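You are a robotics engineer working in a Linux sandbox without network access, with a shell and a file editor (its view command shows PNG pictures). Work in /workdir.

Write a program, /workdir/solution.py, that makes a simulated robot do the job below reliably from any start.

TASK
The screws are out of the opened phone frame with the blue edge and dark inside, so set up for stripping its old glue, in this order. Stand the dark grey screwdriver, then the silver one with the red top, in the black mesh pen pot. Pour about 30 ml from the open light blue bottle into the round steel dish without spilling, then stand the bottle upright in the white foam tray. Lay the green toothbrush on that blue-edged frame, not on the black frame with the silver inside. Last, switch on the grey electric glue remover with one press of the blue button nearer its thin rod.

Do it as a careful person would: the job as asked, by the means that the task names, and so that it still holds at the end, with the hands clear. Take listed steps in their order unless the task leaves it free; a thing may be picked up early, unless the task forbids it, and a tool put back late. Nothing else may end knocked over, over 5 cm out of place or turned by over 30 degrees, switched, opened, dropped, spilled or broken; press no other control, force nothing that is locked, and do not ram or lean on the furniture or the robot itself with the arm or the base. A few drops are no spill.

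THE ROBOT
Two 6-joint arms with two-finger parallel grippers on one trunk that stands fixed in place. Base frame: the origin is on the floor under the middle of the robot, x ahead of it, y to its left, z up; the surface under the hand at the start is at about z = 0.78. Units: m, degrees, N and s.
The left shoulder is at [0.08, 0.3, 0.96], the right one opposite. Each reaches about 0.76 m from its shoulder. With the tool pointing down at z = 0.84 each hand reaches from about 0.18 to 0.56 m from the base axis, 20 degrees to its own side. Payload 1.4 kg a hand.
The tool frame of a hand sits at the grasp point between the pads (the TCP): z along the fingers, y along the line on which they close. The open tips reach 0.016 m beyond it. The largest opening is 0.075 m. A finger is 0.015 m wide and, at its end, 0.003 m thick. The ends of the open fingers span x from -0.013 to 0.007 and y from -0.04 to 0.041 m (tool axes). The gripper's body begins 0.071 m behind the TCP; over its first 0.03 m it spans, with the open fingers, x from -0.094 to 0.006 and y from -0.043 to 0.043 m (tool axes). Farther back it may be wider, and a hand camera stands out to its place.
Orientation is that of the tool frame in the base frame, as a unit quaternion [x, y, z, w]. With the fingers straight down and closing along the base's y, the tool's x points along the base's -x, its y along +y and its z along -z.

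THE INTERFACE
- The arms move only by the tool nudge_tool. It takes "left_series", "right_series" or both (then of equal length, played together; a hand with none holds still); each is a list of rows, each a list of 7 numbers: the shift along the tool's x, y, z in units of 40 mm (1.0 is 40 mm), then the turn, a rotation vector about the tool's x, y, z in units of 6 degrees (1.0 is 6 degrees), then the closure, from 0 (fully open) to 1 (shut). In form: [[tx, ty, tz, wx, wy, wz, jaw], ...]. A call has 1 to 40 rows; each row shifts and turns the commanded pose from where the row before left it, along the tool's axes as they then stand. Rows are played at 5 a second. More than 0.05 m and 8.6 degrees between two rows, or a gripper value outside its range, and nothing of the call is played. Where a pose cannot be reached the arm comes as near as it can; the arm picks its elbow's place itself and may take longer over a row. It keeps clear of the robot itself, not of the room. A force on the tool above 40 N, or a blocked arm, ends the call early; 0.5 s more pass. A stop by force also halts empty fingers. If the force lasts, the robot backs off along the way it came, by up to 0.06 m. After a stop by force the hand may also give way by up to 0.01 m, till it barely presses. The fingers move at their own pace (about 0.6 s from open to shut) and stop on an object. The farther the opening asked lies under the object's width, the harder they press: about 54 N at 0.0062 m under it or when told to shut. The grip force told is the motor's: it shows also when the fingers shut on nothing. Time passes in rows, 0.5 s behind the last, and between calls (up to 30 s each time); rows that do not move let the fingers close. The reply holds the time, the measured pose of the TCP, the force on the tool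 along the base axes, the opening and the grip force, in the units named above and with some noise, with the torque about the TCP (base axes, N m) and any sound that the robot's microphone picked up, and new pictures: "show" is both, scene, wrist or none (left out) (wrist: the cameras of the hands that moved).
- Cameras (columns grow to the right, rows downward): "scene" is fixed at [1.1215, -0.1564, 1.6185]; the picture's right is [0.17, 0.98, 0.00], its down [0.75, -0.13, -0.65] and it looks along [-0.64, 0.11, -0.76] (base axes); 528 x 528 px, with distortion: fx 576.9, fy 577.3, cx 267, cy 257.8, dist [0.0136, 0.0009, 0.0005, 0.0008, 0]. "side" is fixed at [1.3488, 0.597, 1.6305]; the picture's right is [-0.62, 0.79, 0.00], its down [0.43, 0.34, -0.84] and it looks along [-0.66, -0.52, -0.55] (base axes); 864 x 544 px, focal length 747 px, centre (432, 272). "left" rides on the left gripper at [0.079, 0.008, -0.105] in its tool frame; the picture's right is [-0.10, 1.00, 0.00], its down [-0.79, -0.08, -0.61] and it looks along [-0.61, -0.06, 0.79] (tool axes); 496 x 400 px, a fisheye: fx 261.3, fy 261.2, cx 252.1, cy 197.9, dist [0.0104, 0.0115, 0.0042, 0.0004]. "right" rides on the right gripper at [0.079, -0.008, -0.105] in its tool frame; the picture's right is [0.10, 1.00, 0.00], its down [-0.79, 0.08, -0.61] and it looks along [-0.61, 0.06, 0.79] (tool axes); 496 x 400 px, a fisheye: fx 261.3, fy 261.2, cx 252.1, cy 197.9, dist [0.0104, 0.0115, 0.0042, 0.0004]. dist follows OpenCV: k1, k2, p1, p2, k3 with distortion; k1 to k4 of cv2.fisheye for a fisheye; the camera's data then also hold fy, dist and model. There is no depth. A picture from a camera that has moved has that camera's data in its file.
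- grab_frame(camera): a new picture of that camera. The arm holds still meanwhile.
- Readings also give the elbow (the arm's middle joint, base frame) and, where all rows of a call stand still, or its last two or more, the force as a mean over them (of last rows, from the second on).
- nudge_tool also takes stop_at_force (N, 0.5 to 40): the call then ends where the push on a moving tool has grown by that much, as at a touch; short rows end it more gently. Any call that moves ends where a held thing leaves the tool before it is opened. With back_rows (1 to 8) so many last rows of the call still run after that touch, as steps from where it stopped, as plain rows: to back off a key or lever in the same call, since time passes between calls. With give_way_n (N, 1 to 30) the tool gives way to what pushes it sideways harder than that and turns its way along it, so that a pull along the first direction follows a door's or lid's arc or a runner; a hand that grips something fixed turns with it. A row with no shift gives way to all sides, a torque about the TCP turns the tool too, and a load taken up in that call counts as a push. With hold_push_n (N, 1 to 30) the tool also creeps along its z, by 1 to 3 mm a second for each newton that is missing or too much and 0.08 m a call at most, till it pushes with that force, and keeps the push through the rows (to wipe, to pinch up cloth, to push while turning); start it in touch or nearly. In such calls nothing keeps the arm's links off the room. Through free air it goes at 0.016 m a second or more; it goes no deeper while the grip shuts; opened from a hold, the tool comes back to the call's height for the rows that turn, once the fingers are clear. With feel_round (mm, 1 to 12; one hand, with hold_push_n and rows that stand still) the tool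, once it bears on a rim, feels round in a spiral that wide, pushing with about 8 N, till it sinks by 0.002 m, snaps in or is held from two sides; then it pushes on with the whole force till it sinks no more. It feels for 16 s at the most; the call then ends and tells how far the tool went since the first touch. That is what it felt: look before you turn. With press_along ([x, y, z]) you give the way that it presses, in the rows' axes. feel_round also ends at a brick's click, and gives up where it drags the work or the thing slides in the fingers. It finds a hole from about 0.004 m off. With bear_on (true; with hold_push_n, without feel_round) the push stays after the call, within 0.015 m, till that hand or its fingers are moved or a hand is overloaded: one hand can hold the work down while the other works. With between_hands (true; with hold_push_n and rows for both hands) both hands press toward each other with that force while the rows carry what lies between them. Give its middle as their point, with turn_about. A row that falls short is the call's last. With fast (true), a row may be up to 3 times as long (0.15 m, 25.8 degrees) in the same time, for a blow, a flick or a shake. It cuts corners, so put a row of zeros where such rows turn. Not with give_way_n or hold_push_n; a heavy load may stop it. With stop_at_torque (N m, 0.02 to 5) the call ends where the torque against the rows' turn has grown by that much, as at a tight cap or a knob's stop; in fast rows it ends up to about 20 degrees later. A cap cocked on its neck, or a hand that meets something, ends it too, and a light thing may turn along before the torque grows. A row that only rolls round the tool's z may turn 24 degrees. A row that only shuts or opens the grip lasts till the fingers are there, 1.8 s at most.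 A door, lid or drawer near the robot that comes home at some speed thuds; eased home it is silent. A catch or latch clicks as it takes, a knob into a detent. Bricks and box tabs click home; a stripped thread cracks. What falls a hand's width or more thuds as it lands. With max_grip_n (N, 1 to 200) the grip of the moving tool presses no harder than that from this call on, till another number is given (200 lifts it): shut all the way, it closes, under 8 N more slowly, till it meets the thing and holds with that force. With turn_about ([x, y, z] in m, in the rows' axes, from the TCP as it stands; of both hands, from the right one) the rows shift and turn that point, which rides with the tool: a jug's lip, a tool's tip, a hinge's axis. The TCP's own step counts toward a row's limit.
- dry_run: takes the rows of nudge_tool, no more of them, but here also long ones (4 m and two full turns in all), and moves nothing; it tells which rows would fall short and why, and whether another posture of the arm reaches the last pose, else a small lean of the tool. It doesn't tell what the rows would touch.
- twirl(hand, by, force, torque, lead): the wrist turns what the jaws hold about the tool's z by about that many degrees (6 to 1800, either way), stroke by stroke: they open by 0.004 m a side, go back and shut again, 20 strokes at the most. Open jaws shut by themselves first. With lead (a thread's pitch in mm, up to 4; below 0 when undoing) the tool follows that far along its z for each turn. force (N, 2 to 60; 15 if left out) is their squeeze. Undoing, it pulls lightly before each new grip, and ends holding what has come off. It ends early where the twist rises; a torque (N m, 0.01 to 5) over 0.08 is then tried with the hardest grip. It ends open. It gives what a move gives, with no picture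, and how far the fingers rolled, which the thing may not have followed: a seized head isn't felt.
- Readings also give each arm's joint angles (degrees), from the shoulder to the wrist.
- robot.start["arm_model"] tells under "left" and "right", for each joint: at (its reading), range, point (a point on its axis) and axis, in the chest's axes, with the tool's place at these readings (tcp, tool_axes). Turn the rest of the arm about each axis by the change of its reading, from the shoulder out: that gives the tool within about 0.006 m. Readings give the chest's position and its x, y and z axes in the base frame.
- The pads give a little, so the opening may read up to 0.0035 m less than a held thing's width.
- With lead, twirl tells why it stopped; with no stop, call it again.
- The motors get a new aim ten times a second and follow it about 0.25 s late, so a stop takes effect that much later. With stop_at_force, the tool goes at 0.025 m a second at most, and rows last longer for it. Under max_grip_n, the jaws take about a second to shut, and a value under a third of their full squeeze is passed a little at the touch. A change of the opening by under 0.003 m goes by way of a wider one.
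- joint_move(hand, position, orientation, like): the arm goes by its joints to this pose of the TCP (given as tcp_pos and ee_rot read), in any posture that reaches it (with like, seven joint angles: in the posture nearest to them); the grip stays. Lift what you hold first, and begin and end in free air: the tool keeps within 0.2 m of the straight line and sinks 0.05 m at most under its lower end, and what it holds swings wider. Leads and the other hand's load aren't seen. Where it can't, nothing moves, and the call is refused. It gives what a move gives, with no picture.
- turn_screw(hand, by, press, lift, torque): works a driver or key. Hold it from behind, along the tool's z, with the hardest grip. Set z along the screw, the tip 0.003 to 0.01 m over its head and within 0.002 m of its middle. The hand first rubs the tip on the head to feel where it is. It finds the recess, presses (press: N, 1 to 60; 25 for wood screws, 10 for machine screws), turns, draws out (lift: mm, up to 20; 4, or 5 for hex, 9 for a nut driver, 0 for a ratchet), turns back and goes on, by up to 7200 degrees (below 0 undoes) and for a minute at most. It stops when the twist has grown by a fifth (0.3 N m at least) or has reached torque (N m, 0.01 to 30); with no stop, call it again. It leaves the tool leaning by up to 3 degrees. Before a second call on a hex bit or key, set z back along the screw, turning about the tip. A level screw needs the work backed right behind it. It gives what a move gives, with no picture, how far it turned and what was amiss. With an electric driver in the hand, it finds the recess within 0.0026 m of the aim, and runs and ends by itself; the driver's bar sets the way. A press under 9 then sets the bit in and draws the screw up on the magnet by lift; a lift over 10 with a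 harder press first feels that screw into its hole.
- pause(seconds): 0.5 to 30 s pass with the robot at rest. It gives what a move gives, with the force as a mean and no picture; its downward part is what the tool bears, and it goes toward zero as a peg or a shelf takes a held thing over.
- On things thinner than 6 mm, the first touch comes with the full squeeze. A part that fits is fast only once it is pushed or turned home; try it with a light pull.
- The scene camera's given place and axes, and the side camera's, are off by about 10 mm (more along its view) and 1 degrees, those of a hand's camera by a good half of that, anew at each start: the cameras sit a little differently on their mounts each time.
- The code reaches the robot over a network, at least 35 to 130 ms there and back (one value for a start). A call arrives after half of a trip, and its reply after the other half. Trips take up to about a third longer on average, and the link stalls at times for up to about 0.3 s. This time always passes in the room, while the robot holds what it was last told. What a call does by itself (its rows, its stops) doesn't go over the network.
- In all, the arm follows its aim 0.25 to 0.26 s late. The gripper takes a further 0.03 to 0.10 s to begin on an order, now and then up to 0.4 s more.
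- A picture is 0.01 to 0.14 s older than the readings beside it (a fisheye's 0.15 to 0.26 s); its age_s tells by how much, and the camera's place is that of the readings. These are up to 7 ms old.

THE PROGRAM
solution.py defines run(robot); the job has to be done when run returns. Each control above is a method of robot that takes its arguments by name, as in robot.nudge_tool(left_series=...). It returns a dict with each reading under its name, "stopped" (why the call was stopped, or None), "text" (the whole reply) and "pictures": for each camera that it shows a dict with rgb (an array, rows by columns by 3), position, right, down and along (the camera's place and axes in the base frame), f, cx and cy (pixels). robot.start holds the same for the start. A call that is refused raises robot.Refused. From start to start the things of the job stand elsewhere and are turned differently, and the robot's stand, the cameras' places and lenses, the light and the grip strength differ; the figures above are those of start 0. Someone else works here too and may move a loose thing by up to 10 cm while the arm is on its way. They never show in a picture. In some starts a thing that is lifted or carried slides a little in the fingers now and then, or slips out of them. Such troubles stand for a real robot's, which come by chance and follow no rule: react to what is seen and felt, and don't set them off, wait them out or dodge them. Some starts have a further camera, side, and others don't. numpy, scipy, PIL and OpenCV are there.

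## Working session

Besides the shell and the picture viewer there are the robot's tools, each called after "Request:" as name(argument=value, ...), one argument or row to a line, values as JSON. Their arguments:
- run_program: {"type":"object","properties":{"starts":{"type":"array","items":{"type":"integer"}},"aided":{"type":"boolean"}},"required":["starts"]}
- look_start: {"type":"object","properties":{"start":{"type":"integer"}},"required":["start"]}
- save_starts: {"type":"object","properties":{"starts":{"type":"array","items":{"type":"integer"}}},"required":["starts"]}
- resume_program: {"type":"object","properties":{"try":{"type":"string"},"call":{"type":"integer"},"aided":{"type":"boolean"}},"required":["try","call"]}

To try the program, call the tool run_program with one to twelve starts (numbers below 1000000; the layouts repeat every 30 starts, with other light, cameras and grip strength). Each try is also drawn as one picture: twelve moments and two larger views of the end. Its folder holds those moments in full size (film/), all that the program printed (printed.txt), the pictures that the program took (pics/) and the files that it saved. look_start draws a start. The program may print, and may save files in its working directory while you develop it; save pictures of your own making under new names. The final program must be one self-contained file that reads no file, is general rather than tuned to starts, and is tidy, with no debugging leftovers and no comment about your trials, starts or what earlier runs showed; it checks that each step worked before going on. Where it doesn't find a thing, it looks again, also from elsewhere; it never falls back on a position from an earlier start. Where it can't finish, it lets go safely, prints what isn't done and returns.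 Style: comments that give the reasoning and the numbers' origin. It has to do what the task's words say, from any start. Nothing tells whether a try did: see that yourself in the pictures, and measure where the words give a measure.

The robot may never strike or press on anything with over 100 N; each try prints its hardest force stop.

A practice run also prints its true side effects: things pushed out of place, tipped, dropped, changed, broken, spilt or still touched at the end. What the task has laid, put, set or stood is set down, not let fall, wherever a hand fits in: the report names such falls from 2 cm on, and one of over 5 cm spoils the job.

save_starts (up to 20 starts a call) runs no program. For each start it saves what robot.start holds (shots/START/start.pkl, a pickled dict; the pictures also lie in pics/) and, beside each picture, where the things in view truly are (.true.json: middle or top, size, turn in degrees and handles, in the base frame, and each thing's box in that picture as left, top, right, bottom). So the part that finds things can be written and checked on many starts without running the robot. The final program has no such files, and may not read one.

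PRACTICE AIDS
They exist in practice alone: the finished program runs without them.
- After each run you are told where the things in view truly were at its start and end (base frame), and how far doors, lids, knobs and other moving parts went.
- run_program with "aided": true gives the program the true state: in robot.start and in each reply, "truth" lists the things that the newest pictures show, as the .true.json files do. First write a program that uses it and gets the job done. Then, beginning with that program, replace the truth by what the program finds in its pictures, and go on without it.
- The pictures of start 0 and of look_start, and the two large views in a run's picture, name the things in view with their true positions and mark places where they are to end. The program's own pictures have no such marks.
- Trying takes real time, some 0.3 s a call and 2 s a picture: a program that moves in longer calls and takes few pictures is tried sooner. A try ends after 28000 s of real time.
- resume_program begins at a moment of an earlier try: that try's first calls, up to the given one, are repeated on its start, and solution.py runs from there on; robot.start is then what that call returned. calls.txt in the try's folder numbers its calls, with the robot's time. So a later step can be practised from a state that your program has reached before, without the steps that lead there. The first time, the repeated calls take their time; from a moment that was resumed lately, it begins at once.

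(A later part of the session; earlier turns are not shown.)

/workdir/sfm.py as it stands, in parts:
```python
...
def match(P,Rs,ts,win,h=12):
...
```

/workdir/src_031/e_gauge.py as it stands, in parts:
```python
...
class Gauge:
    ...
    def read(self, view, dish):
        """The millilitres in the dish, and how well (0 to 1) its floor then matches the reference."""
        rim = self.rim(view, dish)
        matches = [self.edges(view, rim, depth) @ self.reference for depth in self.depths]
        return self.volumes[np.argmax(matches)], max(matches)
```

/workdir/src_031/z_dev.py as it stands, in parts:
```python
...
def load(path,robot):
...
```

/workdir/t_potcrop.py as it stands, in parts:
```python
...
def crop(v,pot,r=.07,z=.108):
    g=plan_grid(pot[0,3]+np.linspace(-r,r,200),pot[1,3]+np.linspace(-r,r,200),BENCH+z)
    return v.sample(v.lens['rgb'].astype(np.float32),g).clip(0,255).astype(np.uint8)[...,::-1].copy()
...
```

```bash
cd /workdir; sed -n 1,85p runs/034_start109/out.txt | cut -c1-150; echo; sed -n 44,112p runs/034_start114/out.txt | cut -c1-150
```

```text
   [tie] (-17.8 0.4 0.0 |0) [[1.0, -1.0], [-1.0, -0.0], [-1.0, 1.0], [2.0, 0.0], [-0.0, 0.0], [-0.0, -0.0]]
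== checkpoint 2 call 36 rss 433
  40   63  329 locate pen pot 0.9309 (394.7 72.6 780.0 |0) <v001 right> <v002 right>
  45   66  353 locate dark grey screwdriver 0.9146 (374.1 155.6 786.8 |16) <v003 left> <v004 left>
  46   68  360 plan dark grey screwdriver left 0.5990 [ 0.698 -0.425  0.662 -0.551  0.218 -3.141  0.016  0.   ]
  46   72  365 plan dark grey screwdriver right 0.5159 [0.459 0.36  0.038 2.012 0.367 3.142 0.023 0.   ]
  49   72  381 near pen pot 0.2031 0.6528 0.0108
  50   72  384 hover dark grey screwdriver 0.9022 (374.0 154.2 786.8 |16) 0.0018 <v005 left>
  56   73  390 down dark grey screwdriver 0.0010 (317.5 137.0 797.9 |16)
  58   73  393 shut dark grey screwdriver 0.0173 <v006 left>
   [held] 59 err [ 2. -1.  3.] tilt 3 2.4 w 0.0173
   [held] 60 err [ 2. -1.  3.] tilt 3 2.4 w 0.0173
  60   73  398 hold dark grey screwdriver 0.0173 <v007 left> (48.9 -0.0 34.6 |-0)
  62   73  401 swing 4.0000 0.6128 0.0000 <v008 left> <v009 scene> <v010 side>
  62   74  402 way dark grey screwdriver left 1.2200 [-1.263  0.2    3.142  0.016  0.   ]
   [held] 63 err [ 6. -3.  1.] tilt 78 78.7 w 0.0173
   [held] 65 err [ 6. -4.  2.] tilt 78 78.4 w 0.0173
  65   74  417 hold dark grey screwdriver 0.0173 <v011 left> (48.9 -0.0 34.6 |-0)
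  67   74  420 swing -2.0000 0.5070 0.0000 <v012 left> <v013 scene> <v014 side>
  69   75  423 there? pen pot 0.6511 0.0028 <v015 left> <v016 scene> <v017 side>
   [held] 73 err [ 4. -4.  2.] tilt 78 78.7 w 0.0173
  73   75  432 put dark grey screwdriver 0.0008 0.0173 <v018 left>
  75   75  435 there? pen pot 0.6631 0.0017 <v019 left> <v020 scene> <v021 side>
   [held] 76 err [-3. -3. 19.] tilt 69 78.8 w 0.0292
  80   76  447 in pot dark grey screwdriver 0.8090 [2.547 0.72  0.025] (393.7 73.4 780.0 |0) <v022 left>
== checkpoint 3 call 80 rss 433
  84   79  464 locate pen pot 0.8421 (393.9 73.6 780.0 |0) <v023 left> <v024 left>
  88   82  485 locate silver screwdriver 0.9251 (527.4 350.4 788.5 |-149) <v025 left> <v026 left>
  89   85  490 plan silver screwdriver left 0.6131 [ 0.433 -0.044  0.692  0.489  0.201  2.582  0.021 -0.014]
  89   85  491 plan silver screwdriver right -11.0000 [ 0.372 -0.221  0.933  0.794  0.232 -0.137  0.023  0.001]
  91   85  497 hover silver screwdriver 0.9687 (527.0 351.2 788.5 |-149) 0.0010 <v027 left>
  99   85  503 down silver screwdriver 0.0017 (507.2 334.2 797.0 |-148)
   [truth] silver precision screwdriver [0.486, 0.312, 0.786] -> [0.488, 0.308, 0.787] -148.0 13 call 100
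 101   85  507 shut silver screwdriver 0.0085 <v028 left>
   [held] 102 err [ 7. -3.  2.] tilt 14 1.0 w 0.0085
   [held] 103 err [ 7. -3.  1.] tilt 14 1.0 w 0.0085
 103   85  511 hold silver screwdriver 0.0085 <v029 left> (-25.7 0.0 7.3 |-0)
 105   85  514 swing -8.0000 0.4554 0.0077 <v030 left> <v031 scene> <v032 side>
 105   87  516 way silver screwdriver left 0.6636 [ 0.642  0.2    2.543  0.02  -0.015]
   [held] 106 err [ 8. -0. -0.] tilt 78 78.1 w 0.0085
   [held] 108 err [ 8. -1. -0.] tilt 79 78.7 w 0.0085
 108   87  529 hold silver screwdriver 0.0085 <v033 left> (-25.7 0.0 7.3 |-0)
 110   87  532 swing 4.0000 0.6137 0.0000 <v034 left> <v035 scene> <v036 side>
 112   88  535 there? pen pot 0.6587 0.0095 <v037 left> <v038 scene> <v039 side>
   [held] 113 err [12. -5.  2.] tilt 41 38.5 w 0.0085
   [held] 115 err [12. -5.  2.] tilt 41 38.5 w 0.0085
   [held] 117 err [12. -5.  1.] tilt 41 38.6 w 0.0085
 117   91  563 locate pen pot 0.9144 (394.1 72.6 780.0 |0) <v040 right> <v041 right>
   [held] 119 err [ 7.  1. -0.] tilt 79 78.5 w 0.0085
   [held] 121 err [ 7.  0. -0.] tilt 78 78.3 w 0.0085
 121   92  576 hold silver screwdriver 0.0085 <v042 left> (-25.7 0.0 7.3 |-0)
 123   92  579 swing -4.0000 0.5933 0.0000 <v043 left> <v044 scene> <v045 side>
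   [truth] grey precision screwdriver [0.414, 0.058, 0.834] -> [0.439, 0.026, 0.838] 115.0 56 call 124
   [truth] pen pot [0.412, 0.072, 0.829] -> [0.434, 0.039, 0.836] 7.0 12 call 124
   [held] 124 err [1. 1. 2.] tilt 84 71.9 w 0.0085
   [truth] grey precision screwdriver [0.439, 0.026, 0.838] -> [0.428, 0.056, 0.829] 103.0 58 call 125
   [truth] pen pot [0.434, 0.039, 0.836] -> [0.43, 0.05, 0.829] 5.0 0 call 125
   [held] 125 err [ 6.  1. -0.] tilt 84 71.3 w 0.0085
 125   92  584 SETBACK the left arm did not finish its move (held back) 
   [held] 126 err [12. -4.  1.] tilt 40 38.5 w 0.0085
 128   93  595 way silver screwdriver left 1.8861 [901.058]
   [held] 129 err [9. 0. 0.] tilt 12 2.7 w 0.0085
 131   93  606 near pen pot 0.2577 0.5769 0.0041
   [held] 133 err [ 9. -0.  1.] tilt 12 2.2 w 0.0085
 133   93  610 hold silver screwdriver 0.0085 <v046 left> (-25.7 0.0 7.3 |-0)
 135   93  614 swing 4.0000 0.6815 0.0000 <v047 left> <v048 scene> <v049 side>
   [held] 142 err [ 9. -1. -0.] tilt 12 1.8 w 0.0085
 142   94  624 put silver screwdriver 0.0016 0.0085 <v050 left>
   [held] 143 err [ 9. -4.  0.] tilt 8 1.9 w 0.0214
 150   98  650 locate pen pot 0.9053 (412.1 50.1 780.0 |0) <v051 left> <v052 left>
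 152   99  655 moved? pen pot 0.6362 (394.2 54.8 780.0 |0)
 156  102  677 locate pen pot 0.8920 (411.9 50.7 780.0 |0) <v053 left> <v054 left>
 160  106  698 locate silver screwdriver 0.9343 (409.5 302.1 788.5 |-90) <v055 left> <v056 left>
 161  109  705 plan silver screwdriver left 0.7263 [ 0.079 -0.366  0.697  0.132  0.206  1.989  0.015 -0.019]
 161  110  705 plan silver screwdriver right -11.0000 [ 0.962 -0.288  0.378 -0.167  0.235  1.836  0.023 -0.015]
 164  110  715 near pen pot 0.3148 0.6116 0.0087
 165  110  718 hover silver screwdriver 0.9876 (409.0 305.9 788.5 |-90) 0.0039 <v057 left>
 172  110  726 down silver screwdriver 0.0011 (409.5 278.5 797.8 |-89)
 174  110  731 shut silver screwdriver 0.0085 <v058 left>
   [held] 175 err [ 7. -1.  3.] tilt 10 1.7 w 0.0085
   [held] 176 err [ 7. -1.  3.] tilt 10 1.7 w 0.0085
 176  110  736 hold silver screwdriver 0.0085 <v059 left> (-30.7 -0.0 -0.2 |-0)
 178  111  739 swing 4.0000 0.6386 0.0000 <v060 left> <v061 scene> <v062 side>
 178  112  741 way silver screwdriver left 0.7220 [-1.267  0.231 -2.054  0.015  0.019]
   [held] 180 err [ 8. -2. -0.] tilt 84 76.6 w 0.0085

   [held] 128 err [8. 1. 2.] tilt 65 1.8 w 0.0173
 128   99  576 hold dark grey screwdriver 0.0173 <v028 left> (54.9 -0.0 22.7 |-0)
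 130   99  579 swing -4.0000 0.6738 0.0000 <v029 left> <v030 scene> <v031 side>
 130  100  580 way dark grey screwdriver left 1.1766 [-0.776  0.2    3.142  0.017  0.   ]
   [held] 131 err [ 9. -3. -1.] tilt 85 78.7 w 0.0173
   [held] 133 err [ 9. -3. -1.] tilt 85 78.6 w 0.0173
 133  100  594 hold dark grey screwdriver 0.0173 <v032 left> (54.9 -0.0 22.7 |-0)
 135  100  597 swing 4.0000 0.5932 0.0000 <v033 left> <v034 scene> <v035 side>
 137  101  600 there? pen pot 0.7381 0.0004 <v036 left> <v037 scene> <v038 side>
   [held] 140 err [ 8. -3. -1.] tilt 84 78.4 w 0.0173
 140  101  607 put dark grey screwdriver 0.0007 0.0173 <v039 left>
 142  101  610 there? pen pot 0.6758 0.0033 <v040 left> <v041 scene> <v042 side>
   [held] 143 err [15. -2.  7.] tilt 86 78.5 w 0.0293
 147  103  625 in pot dark grey screwdriver 0.9535 [-0.703  0.413  0.021] (506.8 73.8 780.0 |0) <v043 left>
== checkpoint 3 call 147 rss 428
 151  107  645 locate pen pot 0.9005 (507.4 75.1 780.0 |0) <v044 left> <v045 left>
 155  111  667 locate silver screwdriver 0.9677 (543.7 350.6 788.5 |-148) <v046 left> <v047 left>
 156  122  685 plan silver screwdriver left 0.5022 [ 0.926  0.027  0.868 -0.363  0.2   -3.118  0.022 -0.016]
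 156  122  685 plan silver screwdriver right -11.0000 [ 0.282  0.093  0.625 -1.609  0.24  -3.033  0.021 -0.018]
 159  123  704 near pen pot 0.3023 0.7369 0.0015
 160  123  707 hover silver screwdriver 0.9700 (542.9 353.2 788.5 |-148) 0.0029 <v048 left>
 167  123  714 down silver screwdriver 0.0026 (519.9 335.9 794.7 |-148)
 169  123  718 shut silver screwdriver 0.0086 <v049 left>
   [held] 170 err [ 3. -0. 11.] tilt 14 1.2 w 0.0086
   [held] 171 err [ 3.  0. 11.] tilt 14 1.3 w 0.0086
 171  123  723 hold silver screwdriver 0.0086 <v050 left> (-28.7 0.0 6.9 |-0)
 173  123  726 swing -18.0000 0.6398 0.0979 <v051 left> <v052 scene> <v053 side>
 173  130  734 way silver screwdriver left 0.4683 [-1.157  0.202 -3.078  0.025  0.013]
   [held] 174 err [ 2. -4. 10.] tilt 90 78.6 w 0.0086
   [held] 176 err [ 1. -3.  9.] tilt 90 78.4 w 0.0086
 176  130  759 hold silver screwdriver 0.0086 <v054 left> (-28.7 0.0 6.9 |-0)
 178  131  763 swing -24.0000 0.5382 0.0277 <v055 left> <v056 scene> <v057 side>
 180  131  766 there? pen pot 0.7457 0.0018 <v058 left> <v059 scene> <v060 side>
   [truth] grey precision screwdriver [0.498, 0.074, 0.829] -> [0.517, 0.077, 0.84] 157.0 100 call 181
   [truth] pen pot [0.503, 0.071, 0.829] -> [0.52, 0.07, 0.838] 3.0 17 call 181
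   [held] 181 err [-4. -4. 13.] tilt 101 76.6 w 0.0086
   [truth] grey precision screwdriver [0.517, 0.077, 0.84] -> [0.491, 0.078, 0.829] 136.0 72 call 182
   [truth] pen pot [0.52, 0.07, 0.838] -> [0.498, 0.075, 0.829] -7.0 0 call 182
   [held] 182 err [-2. -4. 12.] tilt 101 76.2 w 0.0086
 182  131  773 SETBACK the left arm did not finish its move (held back) 
   [held] 183 err [ 6. -2. 12.] tilt 49 34.6 w 0.0086
 185  132  784 way silver screwdriver left 2.0950 [851.848]
   [held] 186 err [ 2. -2. 13.] tilt 16 2.0 w 0.0086
 188  132  798 near pen pot 0.2803 0.7353 0.0065
   [held] 190 err [ 1. -3. 12.] tilt 16 2.0 w 0.0086
 190  132  803 hold silver screwdriver 0.0086 <v061 left> (-28.7 0.0 6.9 |-0)
 192  133  806 swing -22.0000 0.5384 0.1027 <v062 left> <v063 scene> <v064 side>
   [held] 193 err [ 3. -2. -0.] tilt 5 2.8 w 0.0086
 195  134  814 near pen pot 0.2511 0.7359 0.0065
   [held] 196 err [ 3. -2.  0.] tilt 5 2.7 w 0.0086
 196  134  818 hold silver screwdriver 0.0086 <v065 left> (-25.1 0.0 -3.6 |-0)
 198  134  821 swing 6.0000 0.5755 0.0010 <v066 left> <v067 scene> <v068 side>
   [held] 203 err [ 1. -1.  2.] tilt 3 1.2 w 0.0086
 203  134  830 put silver screwdriver 0.0058 0.0086 <v069 left>
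   [held] 205 err [-0. -3.  8.] tilt 3 0.9 w 0.0215
 212  138  859 locate pen pot 0.9217 (501.4 78.8 780.0 |0) <v070 left> <v071 left>
 216  141  878 locate silver screwdriver 0.9660 (390.6 250.2 788.5 |89) <v072 left> <v073 left>
 217  153  895 plan silver screwdriver left 0.5315 [ 0.043 -0.163  0.753 -1.096  0.2    3.009  0.021  0.016]
 217  154  895 plan silver screwdriver right -11.0000 [ 0.575 -0.281  0.34  -2.852  0.224 -1.969  0.011 -0.008]
 220  154  914 near pen pot 0.2601 0.7344 0.0006
 221  154  916 hover silver screwdriver 0.9878 (391.6 250.6 788.5 |89) 0.0015 <v074 left>
 229  154  924 down silver screwdriver 0.0016 (391.8 276.3 795.9 |89)
   [truth] silver precision screwdriver [0.395, 0.318, 0.786] -> [0.391, 0.318, 0.786] 88.0 19 call 230
 231  154  928 shut silver screwdriver 0.0086 <v075 left>
   [held] 232 err [ 5. -1.  1.] tilt 18 1.7 w 0.0086
   [held] 233 err [ 5. -1.  1.] tilt 18 1.7 w 0.0086
 233  154  933 hold silver screwdriver 0.0086 <v076 left> (-27.4 0.0 2.9 |0)
 235  155  936 swing -8.0000 0.4409 0.0107 <v077 left> <v078 scene> <v079 side>
 235  161  942 way silver screwdriver left 0.5194 [-1.104  0.2    3.08   0.022  0.015]
```

```bash
cd /workdir; sed -n 1,40p src/e_gauge.py; sed -n 76,131p src/e_gauge.py
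```

```text
# ---------------------------------------------------------------------------
# Measuring how a thing has slid in the fingers, and what is in the dish
# ---------------------------------------------------------------------------

# The screwdrivers beyond the fingers: places along them, and their radii there.
OUTLINES = {GREY_DRIVER: ([-0.05, -0.026, -0.023, 0.023, 0.031, 0.033, 0.052],
                          [0.0045, 0.0045, 0.0062, 0.0062, 0.003, 0.0016, 0.001]),
            SILVER_DRIVER: ([0.034, 0.062, 0.07, 0.091, 0.103, 0.112, 0.132],
                            [0.0047, 0.0047, 0.0057, 0.0057, 0.003, 0.0016, 0.001])}


def driver_slide(model, views, hold):
    """How a held screwdriver has swung about the fingertips; the first view is the hand's own.

    Each camera alone is easily misled by other edges, but they agree only on the true outline.
    """
    places, radii = OUTLINES[model]
    along = np.linspace(places[0], places[-1], 50)
    radius = np.interp(along, places, radii)[:, None]
    angles = np.radians(np.arange(-70, 71, 2))
    slides = shift(z=0.011) @ turn("y", angles) @ shift(z=-0.011)
    frames, scores = views[0].tool @ slides @ hold, []
    aside, askew = combinations(np.linspace(-0.004, 0.004, 9), np.linspace(-0.05, 0.05, 7))   # a camera's error
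    errors = (aside[:, None] + askew[:, None] * (along - along[0]))[:, None, :, None]
    for view in views:
        across = unit(np.cross(frames[:, :3, 0], frames[:, :3, 3] - view.eye))[:, None]
        axis = apply(frames, along[:, None] * [1, 0, 0]) + across * errors
        pixel = max(apart(view.frame, frames[0]) / view.lens["f"], 0.0006)
        step = np.min([np.linalg.norm(view.sample(view.smooth, axis + side * (radius + pixel))
                                      - view.sample(view.smooth, axis + side * np.maximum(radius - pixel, 0)), axis=-1)
                       for side in (across, -across)], 0)
        scores.append((step / (step + 25)).mean(-1).max(0))
    scores = np.mean(scores, 0)
    note("swing", np.degrees(angles[scores.argmax()]), scores.max(), scores.max() - scores[abs(angles) < 0.08].max(), views)  #D
    # The true outline scores about 0.55 and a wrong one under 0.4.
    return slides[scores.argmax()] if scores.max() > scores[abs(angles) < 0.08].max() + 0.1 else np.eye(4)


    note("slide", -best.fun, slides(*best.x[:3]), np.degrees(best.x[2]))  #D
    # The true outline scores 0.55 or more, and a wrong one under 0.45.
    return slides(*best.x[:3]) if -best.fun > 0.47 else np.eye(4)


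class Gauge:
    """Measures the clear liquid in the dish by how far refraction lifts the shiny edge of its floor."""

    # The inside as radius and height over the floor, measured in close pictures:
    # a flat floor, a fillet, and a sloping wall up to the rim.
    INSIDE = np.array([[0.0, 0.0], [0.0328, 0.0], [0.0355, 0.0009], [0.0376, 0.0033], [0.0445, 0.0233]])
    RIM, INDEX = 0.045, 1.38   # the rim's outer radius; the refractive index of isopropyl alcohol

    def __init__(self, view, dish, known):
        """Take a picture with a `known` amount as the reference. Later ones must be from the same place."""
        self.camera, self.lookout = view.camera, pose(position=-dish[:3, 3]) @ view.tool
        self.depths = np.linspace(0, 0.015, 151)
        areas = np.pi * np.interp(self.depths[1:], *self.INSIDE[1:, ::-1].T) ** 2
        self.volumes = 1e6 * self.depths[1] * np.r_[0, np.cumsum(areas)]
        self.reference = self.edges(view, self.rim(view, dish), np.interp(known, self.volumes, self.depths))

    def rim(self, view, dish):
        """The middle of the rim as this very picture shows it, to a fraction of a pixel."""
        centre, outward = dish[:3, 3] + DISH.tube[1] * UP, ring(1.0, 0.0, count=120)[:, :3]
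        for reach in (0.008, 0.003, 0.002):
            steps = np.linspace(-reach, reach, 41)
            colours = view.sample(view.smooth, centre + outward[:, None] * (self.RIM + steps)[:, None])
            # Going outward, grey steel turns to orange: the bench, or its mirror image in the outer wall.
            rise = ndimage.gaussian_filter1d(colours[..., 0] - colours[..., 2], 0.008 / reach, order=1)
            rays = centre + self.RIM * outward - view.eye
            slopes = outward - UP * ((outward * rays).sum(1) / rays[:, 2])[:, None]
            found, move = steps[rise.argmax(1)], np.zeros(3)
            for tolerance in (reach, 0.001, 0.0004, 0.0004):
                weight = rise.max(1).clip(0) / (1 + ((found - slopes @ move) / tolerance) ** 2)
                move = np.linalg.lstsq(slopes * weight[:, None], found * weight, rcond=None)[0]
            centre = centre + move
        return centre

    def edges(self, view, rim, depth):
        """How the brightness changes across the far fillet, looked up where this depth would show it."""
        radii = np.linspace(0.029, 0.0392, 52)
        heights = np.interp(radii, *self.INSIDE.T)
        angles = np.arctan2(*(rim - view.eye)[1::-1]) + np.linspace(-1.1, 1.1, 100)[:, None]
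        points = rim + np.stack(np.broadcast_arrays(radii * np.cos(angles), radii * np.sin(angles),
                                                    heights - self.INSIDE[-1, 1]), -1)
        rays = unit(points - view.eye)
        bent = np.sqrt(self.INDEX ** 2 - 1 + rays[..., 2] ** 2)   # Snell's law
        lift = np.maximum(depth - heights, 0) * (1 / abs(rays[..., 2]) - 1 / bent)
        shade = view.sample(view.tones, points + lift[..., None] * rays * [1, 1, 0])[..., 0]
        return unit(ndimage.gaussian_filter1d(shade.mean(0), 1.5, order=1))

    def read(self, view, dish):
        """The millilitres in the dish, and how well (0 to 1) its floor then matches the reference."""
        rim = self.rim(view, dish)
        matches = [self.edges(view, rim, depth) @ self.reference for depth in self.depths]
        return self.volumes[np.argmax(matches)], max(matches)
```

```bash
cd /workdir; python3 - <<'E'
import cv2,numpy as np
def L(d,n,crop=None,s=1):
    im=cv2.imread(f'runs/{d}/v{n:03d}.png')
    if crop: im=im[crop[1]:crop[3],crop[0]:crop[2]]
    im=cv2.resize(im,(496,400)) ;cv2.putText(im,f'{d[-3:]} {n}',(4,16),0,.55,(0,255,255),2);return im
a=[L('034_start109',n) for n in(22,23,43)];b=[L('034_start114',n) for n in(43,51,55)]
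cv2.imwrite('view/s.png',np.vstack([np.hstack(a),np.hstack(b)]))
E
grep -n "held back" -B32 -A14 src/c_motion.py | sed -n 1,75p | cut -d- -f2- | cut -c1-130
```

```text
        A leg is: tool poses (plans, steps, 4, 4), the opening, the load, and the things to be touched.
        """
        postures = [self.chain.backward(leg[0]) for leg in legs]
        slack = np.min([self.slack(q).min(-1) for q in postures], 0)
        merit = slack - 10
        possible = np.flatnonzero(slack > 0.03)[:500]
        for part in (possible[i:i + 100] for i in range(0, len(possible), 100)):
            terms = [slack[None, part] / 0.2]
            for q, (_, opening, load, skip) in zip(postures, legs):
                gaps = self.gaps(q[part], opening, load if load.ndim == 2 else load[part, None], skip, True)
                terms.append(np.maximum(gaps.min(-1), -0.1) / [[0.03], [0.02], [0.014]])
            merit[part] = soft_least(np.vstack(terms))
        return merit

    # -- moves

    def rows(self, aims):
        """The rows that lead from the present commanded pose through these."""
        steps = inverse(np.array([self.aim, *aims[:-1]])) @ np.array(aims)
        closure = np.full(len(steps), np.clip(1 - self.opening / FULL_OPEN, 0, 1))
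        return {self.side + "_series": np.c_[steps[:, :3, 3] / 0.04, np.degrees(rotvec(steps)) / 6, closure].tolist()}

    def send(self, aims, **options):
        """Play one row for each of these commanded poses."""
        for i in range(0, len(aims), 40):
            self.reply = self.robot.nudge_tool(**self.rows(aims[i:i + 40]), **options)
            self.aim = aims[i:i + 40][-1]
            trouble = self.reply["stopped"] or next((key for key in self.reply if "out of reach" in key), None)
            # The soft joints trail by up to 2.2 degrees and 13 mm, or 26 mm with the bottle. More means that
            # the robot has held the arm back to keep it clear of itself, which it does without a word.
            if not alike(self.told, self.aim, 0.034 if self.spills else 0.024, 0.07):
257:                trouble = trouble or "held back"
            if trouble:
                self.regain_aim()
                raise Setback(f"the {self.side} arm did not finish its move ({trouble})")

    def regain_aim(self):
        """After a stop the commanded pose is unknown; a move to where the hand is sets it anew."""
        self.aim = self.told
        try:
            self.reply = self.robot.joint_move(
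                hand=self.side, position=list(self.reply[self.side + "_tcp_pos"]),
                orientation=list(self.reply[self.side + "_ee_rot"]), like=list(self.reply[self.side + "_joint angles"]))
        except self.robot.Refused:
            pass
```

View /workdir/view/s.png

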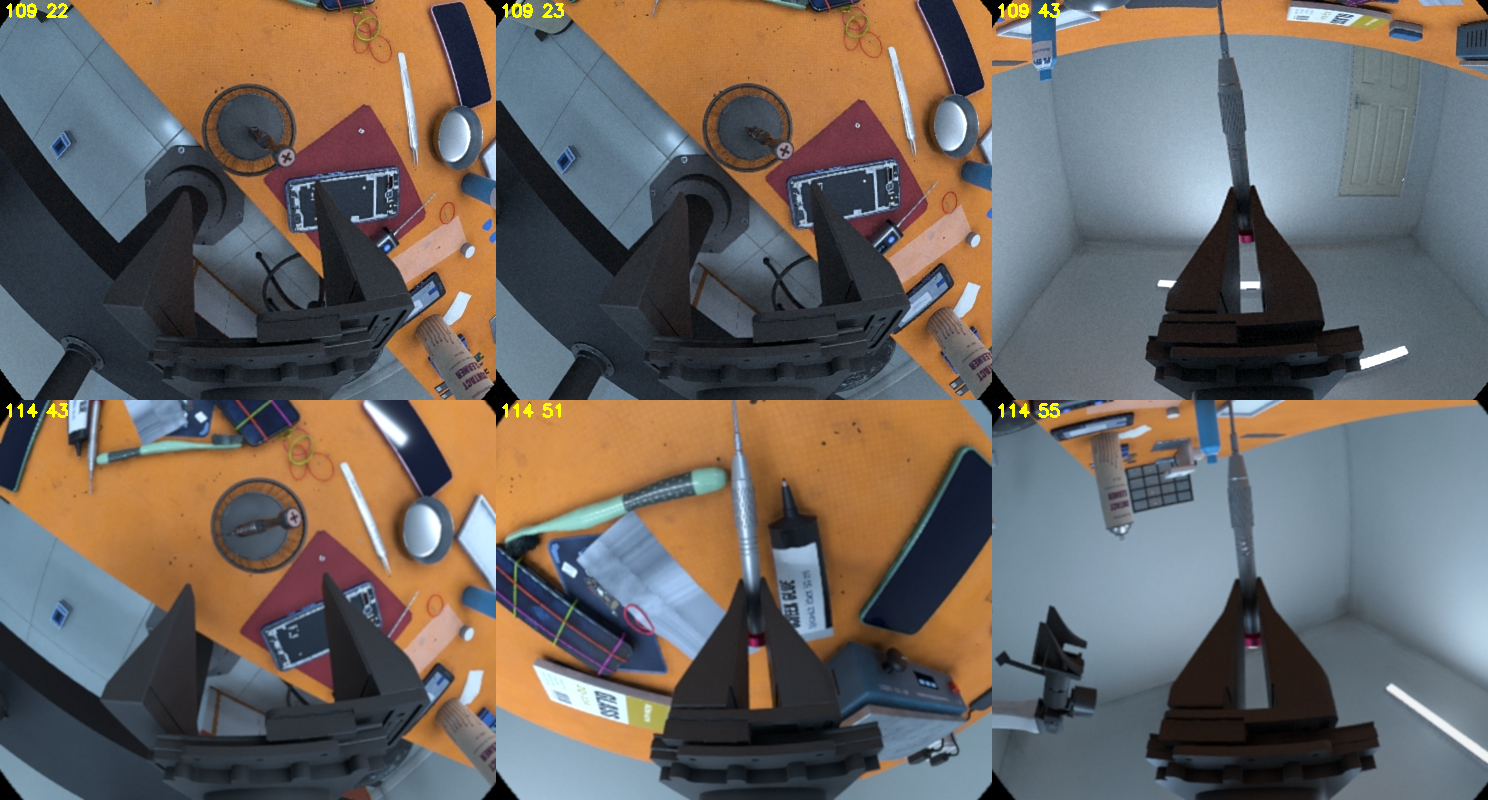

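```bash
cd /workdir; cat > t_ip.py <<'E'
import re,glob,pickle,numpy as np
rows=[]
for d in sorted(glob.glob('runs/02[7-9]_start*')+glob.glob('runs/03[024]_start*')):
    try: L=open(d+'/out.txt').read().split('\n');log=pickle.load(open(d+'/log.pkl','rb'))
    except Exception: continue
    for l in L:
        m=re.match(r'\s*(\d+).*in pot (dark grey|silver) screwdriver (\S+) \[(.*?)\] \((\S+) (\S+) .*<v(\d+)',l)
        if not m: continue
        n=int(m[1]);num=np.array(m[4].split(),float);name={'dark grey':'grey precision screwdriver','silver':'silver precision screwdriver'}[m[2]]
        T={}
        for _,_,r in log[:n+1]:
            for t in r.get('truth') or []:
                if 'centre' in t: T[t['name']]=t
        t=T.get(name);p=T.get('pen pot')
        if not t or t['centre'][2]<.81: rows.append((d,m[2],int(m[7]),float(m[3]),num,None,(m[5],m[6])));print(d,m[2],m[3],'not in pot');continue
        true=np.radians(t['yaw']+180);e=np.degrees((num[0]-true+np.pi)%(2*np.pi)-np.pi)
        rows.append((d,m[2],int(m[7]),float(m[3]),num,true,(m[5],m[6])))
        if abs(e)>20 or float(m[3])<.85: print(d,m[2],m[7],m[3],num,'err %.0f'%e)
pickle.dump(rows,open('/tmp/ip.pkl','wb'));print(len(rows))
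E
python3 t_ip.py; grep -n "def gaps" -A32 src/c_motion.py | cut -d- -f2- ; grep -n "^CAP\|CAP\b" src/a_geometry.py src/b_survey.py; grep -n "def likeness" -A14 src/*.py | cut -d- -f3-
```

```text
runs/027_start15 dark grey 019 0.7309 [-1.102  0.46   0.021] err -8
runs/027_start15 silver 0.6748 not in pot
runs/027_start15 silver 0.6744 not in pot
runs/027_start15 silver 0.6746 not in pot
runs/027_start15 silver 0.6745 not in pot
runs/027_start15 silver 0.6744 not in pot
runs/027_start15 silver 0.6745 not in pot
runs/027_start15 silver 068 0.7833 [2.418 0.499 0.025] err -16
runs/027_start19 silver 043 0.8963 [0.875 0.499 0.025] err 21
runs/027_start2 dark grey 016 0.6255 [-1.097  0.56   0.029] err 9
runs/027_start2 dark grey 017 0.6654 [1.445 0.62  0.023] err 155
runs/027_start2 dark grey 018 0.6398 [-1.481  0.549  0.032] err -13
runs/027_start2 dark grey 019 0.8002 [-1.383  0.466  0.021] err -7
runs/027_start22 dark grey 030 0.7451 [0.103 0.544 0.028] err -1
runs/027_start22 dark grey 031 0.6634 [-0.08   0.572  0.03 ] err -12
runs/027_start22 silver 050 0.9144 [0.538 0.32  0.021] err -22
runs/027_start26 dark grey 016 0.6487 [0.109 0.533 0.027] err -1
runs/027_start26 dark grey 017 0.6340 [0.12  0.605 0.02 ] err -0
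runs/027_start26 dark grey 018 0.6801 [3.062 0.2   0.036] err 168
runs/027_start26 dark grey 019 0.7256 [0.148 0.583 0.037] err 1
runs/027_start26 silver 038 0.8331 [0.214 0.509 0.028] err 18
runs/027_start27 dark grey 016 0.7742 [0.561 0.504 0.021] err 4
runs/027_start29 dark grey 016 0.7597 [0.344 0.489 0.024] err 6
runs/028_start30 silver 034 0.8649 [0.985 0.46  0.022] err 26
runs/028_start31 dark grey 016 0.8140 [-1.229  0.515  0.027] err -1
runs/028_start31 silver 032 0.8334 [-1.124  0.457  0.021] err -21
runs/028_start35 dark grey 033 0.7663 [-1.397  0.667  0.037] err -4
runs/028_start35 silver 052 0.8190 [-1.683  0.457  0.022] err -23
runs/028_start36 silver 032 0.8385 [-1.234  0.463  0.021] err -16
runs/028_start41 silver 032 0.8414 [-1.292  0.475  0.02 ] err -22
runs/028_start43 silver 036 0.9259 [-1.73   0.309  0.02 ] err 22
runs/028_start44 dark grey 026 0.7539 [-0.696  0.498  0.033] err 25
runs/028_start44 silver 043 0.8466 [0.282 0.457 0.021] err 10
runs/029_start45 silver 123 0.8467 [-0.755  0.491  0.026] err -6
runs/029_start46 dark grey 049 0.7653 [-0.667  0.34   0.02 ] err 30
runs/029_start46 silver 072 0.8177 [-0.957  0.464  0.021] err -20
runs/029_start51 dark grey 035 0.8378 [0.313 0.519 0.02 ] err 3
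runs/029_start51 silver 057 0.8470 [1.558 0.424 0.021] err 11
runs/029_start53 silver 044 0.8806 [1.04  0.515 0.026] err 23
runs/029_start54 silver 044 0.8134 [0.314 0.566 0.033] err 30
runs/029_start55 silver 078 0.8184 [-0.372  0.516  0.028] err -21
runs/029_start58 dark grey 035 0.8177 [0.279 0.633 0.035] err -2
runs/030_start45 silver 052 0.8253 [-0.561  0.535  0.03 ] err 15
runs/030_start53 silver 036 0.8189 [0.97  0.574 0.033] err 34
runs/030_start60 silver 036 0.8228 [0.13  0.518 0.029] err 17
runs/030_start62 silver 038 0.8395 [-1.243  0.463  0.021] err -24
runs/030_start67 silver 110 0.7371 [0.2   0.469 0.035] err 35
runs/030_start67 silver 111 0.8684 [0.201 0.414 0.029] err 36
runs/030_start87 dark grey 018 0.8271 [0.503 0.536 0.021] err 3
runs/032_start101 silver 046 0.8438 [-2.029  0.464  0.022] err -13
runs/032_start102 dark grey 035 0.8462 [0.45  0.506 0.021] err 4
runs/032_start102 silver 057 0.8468 [0.575 0.486 0.022] err 31
runs/032_start103 silver 044 0.8097 [-1.082  0.507  0.025] err 24
runs/032_start104 dark grey 035 0.8236 [-0.092  0.617  0.035] err -0
runs/032_start104 silver 057 0.8313 [-0.34   0.447  0.021] err -17
runs/032_start106 silver 044 0.8487 [0.122 0.492 0.025] err 20
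runs/032_start91 silver 044 0.8354 [-1.301  0.457  0.02 ] err -20
runs/032_start95 silver 063 0.8386 [-0.23   0.442  0.021] err -22
runs/034_start108 dark grey 022 0.8277 [-0.031  0.629  0.034] err 2
runs/034_start109 dark grey 022 0.8090 [2.547 0.72  0.025] err -142
runs/034_start109 silver 074 0.8191 [-1.195  0.501  0.025] err 13
runs/034_start111 dark grey 035 0.9398 [-0.347  0.441  0.022] err 20
runs/034_start111 silver 063 0.8921 [-0.51   0.456  0.02 ] err 21
runs/034_start112 silver 059 0.8516 [-0.81  0.46  0.02] err 30
runs/034_start116 silver 044 0.8224 [-1.301  0.573  0.037] err -18
runs/034_start118 silver 069 0.8375 [-0.177  0.518  0.026] err -20
115
196:    def gaps(self, q, opening=None, load=None, skip=(), working=False):
        """The least gaps of the arm, the hand, and the fingers with the load; below 0 where the robot would balk.

        When `working`, the fingers and the load may come down among flat things (up to 4 cm).
        """
        tool, limbs = self.chain.forward(q), self.limbs(q)
        opening, load = self.width if opening is None else opening, self.load if load is None else load
        fingers = balls(np.vstack([finger_points(opening, sign, 10) for sign in (-1, 1)]), 0.0)
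        hand, slim = carried(tool, HAND), np.concatenate([carried(tool, fingers), carried(tool, load)], -2)
        whole = np.concatenate([hand, slim[..., ::7, :], limbs[..., -1:, :]], -2)
        to_beam = np.linalg.norm(whole[..., :3] - np.clip(whole[..., :3], *BEAM), axis=-1) - whole[..., 3]
        own = np.min([to_beam.min(-1), gap_between(whole, limbs[..., :4, :]) - 0.02,
                      gap_between(whole[..., len(HAND) - 1:-1, :], limbs[..., 4:9, :]) - 0.015], 0)
        others = np.vstack([self.other.limbs(self.other.q), carried(self.other.tool, HAND[-5:]),
                            carried(self.other.tool, np.array([[0, 0, -0.02, 0.05]]))])
        arm = np.minimum(self.room.gap(limbs[..., 4:, :]),
                         gap_between(np.concatenate([whole, limbs[..., 4:, :]], -2), others) - 0.02)
        return np.array([np.where(own > 0, arm, np.minimum(arm, own)), self.room.gap(hand),
                         self.room.gap(slim, skip, 0.04 if working else 0.0)])

    def gap(self, q, opening=None):
        return self.gaps(q, opening).min(0)

    def lean(self, tool):
        """How many degrees an open bottle in the hand would lean; 0 for any other load."""
        return tilt_of(tool @ self.hold) * self.spills

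    def merit(self, legs):
        """How good each of many plans is: 0 is barely possible and 1 is comfortable.

        A leg is: tool poses (plans, steps, 4, 4), the opening, the load, and the things to be touched.
        """
        postures = [self.chain.backward(leg[0]) for leg in legs]
src/b_survey.py:29:CAP = colour(85, 450, (-0.38, 0.3), (-0.22, 0.38))
src/b_survey.py:16:def likeness(tones, ranges):
    """1 well inside one of these ranges of colours, 0.5 on its border and 0 far outside."""
    away = [np.square(np.square((tones[..., :3] - middle) / half)).sum(-1) for middle, half in ranges]
    return 1 / (1 + np.square(np.min(away, 0)))


# Read off balanced pictures, in which grey looks a little blue.
BARE = colour(35, 330, (0.28, 0.53), (-0.88, -0.38))
GROUND = BARE + colour(35, 130, (0.52, 0.95), (-0.1, 0.36))   # the bench or its dark red work mat
DARK = colour(4, 125, (-0.48, 0.27), (-0.32, 0.45))
BLACK = colour(-2, 62, (-2.0, 0.4), (-0.4, 1.6))
STEEL = colour(50, 450, (-0.42, 0.26), (-0.32, 0.40))
SILVER = colour(75, 450, (-0.38, 0.18), (-0.22, 0.38))
CAP = colour(85, 450, (-0.38, 0.3), (-0.22, 0.38))
WHITE = colour(135, 400, (-0.32, 0.10), (-0.15, 0.28))
```

```bash
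cd /workdir; cat > t_sw6.py <<'E'
import re,glob,pickle,numpy as np
rows=[]
for d in sorted(glob.glob('runs/02[89]_start*')+glob.glob('runs/03[024]_start*')):
    L=open(d+'/out.txt').read().split('\n')
    for i,l in enumerate(L):
        m=re.search(r'swing (\S+) (\S+) (\S+) (.*)',l)
        if m:
            h=[x for x in L[:i] if '[held]' in x][-1];k=[x for x in L[:i] if ' hold ' in x][-1]
            e=np.array(re.search(r'err \[(.*?)\]',h)[1].split(),float)
            tt,tb=map(float,re.search(r'tilt (\S+) (\S+)',h).groups())
            rows.append((d,'silver' in k,float(m[1]),float(m[2]),float(m[3]),e,tt,tb,re.findall(r'v(\d+)',m[4]),int(l.split()[0])))
pickle.dump(rows,open('/tmp/sw.pkl','wb'));print(len(rows))
for r in rows:
    if r[4]>.03 or abs(r[5][2])>6.5: print(r[0][5:],'S' if r[1] else 'G',r[9],'ang %.0f score %.2f margin %.3f'%r[2:5],r[5],r[6],r[7])
E
python3 t_sw6.py
```

```text
172
029_start55 S 212 ang -24 score 0.64 margin 0.184 [ 4.  3. 14.] 95.0 77.9
030_start45 S 105 ang 10 score 0.61 margin 0.038 [ 3.  3. -1.] 1.0 2.0
032_start96 G 69 ang 12 score 0.54 margin 0.023 [ 4.  9. -9.] 67.0 66.7
034_start114 S 173 ang -18 score 0.64 margin 0.098 [ 3.  0. 11.] 14.0 1.3
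034_start114 S 178 ang -24 score 0.54 margin 0.028 [ 1. -3.  9.] 90.0 78.4
034_start114 S 192 ang -22 score 0.54 margin 0.103 [ 1. -3. 12.] 16.0 2.0
```

```bash
cd /workdir; python3 - <<'E'
import pickle,numpy as np
for d,a,b in(('034_start109',120,127),('034_start114',176,184)):
    log=pickle.load(open(f'runs/{d}/log.pkl','rb'));print(d)
    for i in range(a,b):
        n,k,r=log[i]
        if n=='grab_frame' and i>a: continue
        T={t['name']:t for t in r.get('truth') or [] if 'centre' in t}
        print(i,n,len(k.get('left_series',[])),r.get('time'),r.get('left_tcp_pos'),r.get('left_ft_force'),r.get('left_ft_torque'),r.get('stopped'))
        for nm in('silver precision screwdriver','silver screwdriver swivel top','grey precision screwdriver','grey screwdriver swivel top','pen pot'):
            if nm in T: print('      ',nm,T[nm]['centre'],T[nm].get('yaw'),T[nm].get('tilt'),T[nm].get('foot_top_z'))
E
grep -n "class Room" -A105 src/c_motion.py | cut -d- -f2-
```

```text
034_start109
120 nudge_tool 1 273.1 [0.4173, 0.0654, 1.0226] [-1.4, 2.7, 0.9] [0.04, 0.06, -0.04] None
       silver precision screwdriver [0.429, 0.067, 0.959] -147.0 78 [0.895, 1.023]
       silver screwdriver swivel top [0.442, 0.075, 1.026] None None None
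       grey precision screwdriver [0.414, 0.058, 0.834] 108.0 69 [0.781, 0.887]
       grey screwdriver swivel top [0.421, 0.038, 0.889] None None None
       pen pot [0.412, 0.072, 0.829] 5.0 0 [0.78, 0.878]
121 nudge_tool 1 273.9 [0.4172, 0.0654, 1.0226] [0.1, 0.8, 0.9] [0.05, 0.06, -0.05] None
       silver precision screwdriver [0.429, 0.067, 0.959] -147.0 78 [0.895, 1.023]
       silver screwdriver swivel top [0.442, 0.075, 1.026] None None None
       grey precision screwdriver [0.414, 0.058, 0.834] 108.0 69 [0.781, 0.887]
       grey screwdriver swivel top [0.421, 0.038, 0.889] None None None
       pen pot [0.412, 0.072, 0.829] 5.0 0 [0.78, 0.878]
124 nudge_tool 9 276.8 [0.4209, 0.0457, 0.9792] [0.1, 0.3, 8.7] [0.01, -0.01, 0.07] None
       silver precision screwdriver [0.445, 0.039, 0.92] -91.0 84 [0.857, 0.983]
       silver screwdriver swivel top [0.446, 0.061, 0.985] None None None
       grey precision screwdriver [0.439, 0.026, 0.838] 115.0 56 [0.789, 0.886]
       grey screwdriver swivel top [0.453, -0.004, 0.887] None None None
       pen pot [0.434, 0.039, 0.836] 7.0 12 [0.778, 0.894]
125 joint_move 0 277.7 [0.4227, 0.0479, 0.9832] [-1.2, 1.8, 2.0] [0.0, -0.02, 0.0] None
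       silver precision screwdriver [0.445, 0.039, 0.92] -91.0 84 [0.857, 0.983]
       silver screwdriver swivel top [0.446, 0.061, 0.985] None None None
       grey precision screwdriver [0.428, 0.056, 0.829] 103.0 58 [0.78, 0.879]
       grey screwdriver swivel top [0.435, 0.025, 0.879] None None None
       pen pot [0.43, 0.05, 0.829] 5.0 0 [0.78, 0.878]
126 nudge_tool 19 282.1 [0.2857, 0.2938, 1.1166] [0.5, -1.8, -2.5] [0.01, -0.03, 0.05] None
       silver precision screwdriver [0.254, 0.295, 1.068] 180.0 40 [1.024, 1.113]
       silver screwdriver swivel top [0.309, 0.295, 1.11] None None None
       grey precision screwdriver [0.425, 0.055, 0.829] 97.0 57 [0.78, 0.879]
       grey screwdriver swivel top [0.429, 0.024, 0.879] None None None
       pen pot [0.43, 0.05, 0.829] 5.0 0 [0.78, 0.878]
034_start114
176 nudge_tool 1 365.6 [0.5193, 0.062, 1.0046] [-0.4, 0.6, 1.6] [-0.01, 0.08, 0.04] None
       silver precision screwdriver [0.522, 0.056, 0.966] 36.0 90 [0.901, 1.03]
       silver screwdriver swivel top [0.521, 0.055, 1.034] None None None
       grey precision screwdriver [0.498, 0.074, 0.829] 140.0 86 [0.78, 0.879]
       grey screwdriver swivel top [0.523, 0.053, 0.879] None None None
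       pen pot [0.504, 0.07, 0.829] 3.0 0 [0.78, 0.878]
181 nudge_tool 9 369.0 [0.5349, 0.0747, 0.9678] [0.9, -1.4, 8.0] [-0.18, -0.29, -0.05] None
       silver precision screwdriver [0.548, 0.062, 0.935] -13.0 101 [0.872, 0.999]
       silver screwdriver swivel top [0.527, 0.067, 1.0] None None None
       grey precision screwdriver [0.517, 0.077, 0.84] 157.0 100 [0.797, 0.882]
       grey screwdriver swivel top [0.557, 0.06, 0.88] None None None
       pen pot [0.52, 0.07, 0.838] 3.0 17 [0.779, 0.897]
182 joint_move 0 369.9 [0.5355, 0.0743, 0.9703] [-0.8, -0.6, -1.4] [-0.05, -0.15, 0.01] None
       silver precision screwdriver [0.548, 0.063, 0.935] -13.0 101 [0.871, 0.998]
       silver screwdriver swivel top [0.527, 0.068, 1.0] None None None
       grey precision screwdriver [0.491, 0.078, 0.829] 136.0 72 [0.779, 0.88]
       grey screwdriver swivel top [0.514, 0.056, 0.879] None None None
       pen pot [0.498, 0.075, 0.829] -7.0 0 [0.78, 0.878]
183 nudge_tool 20 374.6 [0.269, 0.2991, 1.1041] [0.5, -1.2, -3.0] [-0.03, -0.04, -0.02] None
       silver precision screwdriver [0.248, 0.297, 1.066] 179.0 49 [1.014, 1.118]
       silver screwdriver swivel top [0.292, 0.296, 1.118] None None None
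       grey precision screwdriver [0.491, 0.078, 0.829] 136.0 72 [0.779, 0.88]
       pen pot [0.498, 0.075, 0.829] -7.0 0 [0.78, 0.878]
38:class Room:
    """A cautious height map of the bench, plus the tall things of the job as exact shapes."""

    CELL = 0.008
    FLAT, TALLEST = 0.025, 0.26   # phones and tools lying down; a spray can

    def __init__(self):
        self.xs, self.ys = np.arange(-0.26, 1.0, self.CELL), np.arange(-0.95, 0.95, self.CELL)
        self.zs = np.arange(0, self.TALLEST + 0.1, self.CELL)
        # name -> centre, radius, height, wall; the first is the post in the middle of the beam
        self.tubes = {"post": (np.zeros(2), 0.05, 1.0, 0.05)}
        self.shapes = {}   # name -> balls
        self.set_heights(np.full((len(self.xs), len(self.ys)), self.TALLEST))

    def carve(self, views):
        """Wherever a camera sees the bench or its mat through a point, that point is free."""
        levels = self.zs[self.zs < self.TALLEST]
        grid = plan_grid(self.xs, self.ys, BENCH)
        hull, votes = np.full(grid.shape[:2], self.TALLEST), np.zeros(grid.shape[:2], int)
        for view in views:
            ground = cv2.erode(view.shows(GROUND), np.ones((3, 3)))
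            free = np.array([view.sample(ground, grid + z * UP) > 0.9 for z in levels])
            hull = np.minimum(hull, np.where(free.any(0), levels[free.argmax(0)], self.TALLEST))
            votes += free[0]
        # Beside the bench no bench is seen either, but nothing stands there. So the robot's side of the
        # bench's near edge is free, and beyond that edge all counts as taken that has not been seen to be free.
        seen, ways = grid[ndimage.binary_erosion(votes >= 2, np.ones((3, 3)))], ring(1.0, 0.0, count=360)[:, :3]
        edge = (seen @ ways.T).min(0)
        hull = ndimage.grey_opening(hull * (grid @ ways[edge.argmax()] >= edge.max()), 3)
        # Over a flat thing the carving leaves a tent, which rises no steeper than the cameras look
        # down. Only what is steeper or higher than that counts as tall.
        inward = ndimage.distance_transform_edt(hull > 0, sampling=self.CELL)
        tall = ndimage.binary_dilation(hull > np.minimum(0.045 + inward, 0.12), iterations=5)
        self.set_heights(np.where(tall, hull, np.minimum(hull, self.FLAT)))

    def set_heights(self, heights):
        self.heights = heights
        solid = self.zs <= heights[..., None]
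        self.distance = ndimage.distance_transform_edt(~solid, sampling=self.CELL).astype(np.float32)

    def note_tube(self, name, centre, radius, height, wall):
        """Keep an exact shape for this thing, in place of its coarse outline in the height map."""
        self.tubes[name] = centre, radius, height, wall
        self.flatten(centre, radius + 0.03, height + 0.04)   # what is taller than that is something else

    def flatten(self, centre, radius, highest):
        """Round a point, take all that the height map shows up to this height for flat."""
        wrong = ((np.hypot(self.xs[:, None] - centre[0], self.ys - centre[1]) < radius)
                 & (self.heights > self.FLAT) & (self.heights <= highest))
        if wrong.any():
            self.set_heights(np.where(wrong, self.FLAT, self.heights))

    @contextmanager
    def wary(self):
        """Meanwhile the pot and the bottle count as 10 cm wider all round, since someone may have moved them."""
        tubes, top = self.tubes, 0.135   # as high as the longer screwdriver in the pot
        self.tubes = {name: (tube[0], tube[1] + 0.1, top, 1.0) if 0.05 < tube[2] < top else tube
                      for name, tube in tubes.items()}
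        try:
            yield
        finally:
            self.tubes = tubes

    def gap(self, shape, skip=(), over=0.0):
        """The least gap of a shape to the room; the height map counts only from `over` upward."""
        cells = (shape[..., :3] - [self.xs[0], self.ys[0], BENCH - over]) / self.CELL
        distance = ndimage.map_coordinates(self.distance, np.moveaxis(cells, -1, 0), order=1, mode="nearest")
        gaps = [(distance - shape[..., 3]).min(-1)]
        gaps += [gap_to_tube(shape, *tube) for name, tube in self.tubes.items() if name not in skip]
        gaps += [gap_between(shape, other) for name, other in self.shapes.items() if name not in skip]
        return np.min(gaps, 0)


# ---------------------------------------------------------------------------
# One arm: its moves are planned in true poses and sent in the poses that it reads
# ---------------------------------------------------------------------------

# The gripper's body, its motors, and the camera on its stalk (tool frame).
HAND = np.vstack([balls(np.stack(combinations([-0.082, -0.044, -0.006], [-0.032, 0, 0.032], -0.08), 1), 0.017),
                  [[-0.044, 0, -0.115, 0.035], [-0.044, 0, -0.165, 0.04], [-0.085, 0, -0.105, 0.02],
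                   [0.035, 0, -0.118, 0.012], [0.083, 0, -0.112, 0.026]]])
# Two corners of the beam that carries the arms, with the berth that the robot gives it (by dry runs).
BEAM = np.array([[-0.17, -0.45, 0.6], [0.175, 0.45, 0.875]])
NOTHING = np.zeros((0, 4))
# Paces, as metres and degrees in a row.
STEADY, LOADED, GENTLE, CREEP = (0.04, 8.0), (0.025, 5.0), (0.012, 3.0), (0.006, 1.5)
SAFE_TILT = 56   # degrees; the bottle's narrow neck keeps even a full load in up to about 70


class Arm:
    def __init__(self, robot, side, survey, room):
        self.robot, self.side, self.survey, self.room = robot, side, survey, room
        self.chain, self.reply = survey.chains[side], robot.start
        self.other = None
        # High and drawn in, where the hand hides nothing and is clear of the tallest thing.
        self.rest = shift(0.27, self.chain.base[1], BENCH + 0.33) @ turn("y", -0.6) @ DOWN
        self.aim = self.told             # the commanded pose, which the rows add up from
        self.opening = self.width        # the commanded opening
        self.random = np.random.default_rng(0)
        self.carry(None)

    def carry(self, thing, hold=np.eye(4)):
        """Note what the hand holds, and that thing's pose in the tool frame."""
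        self.thing, self.hold = thing, hold
        self.load = carried(hold, thing.shape) if thing else NOTHING
        # The bottle is the only load that the soft joints feel: it adds a degree to the shoulder's sag.
```

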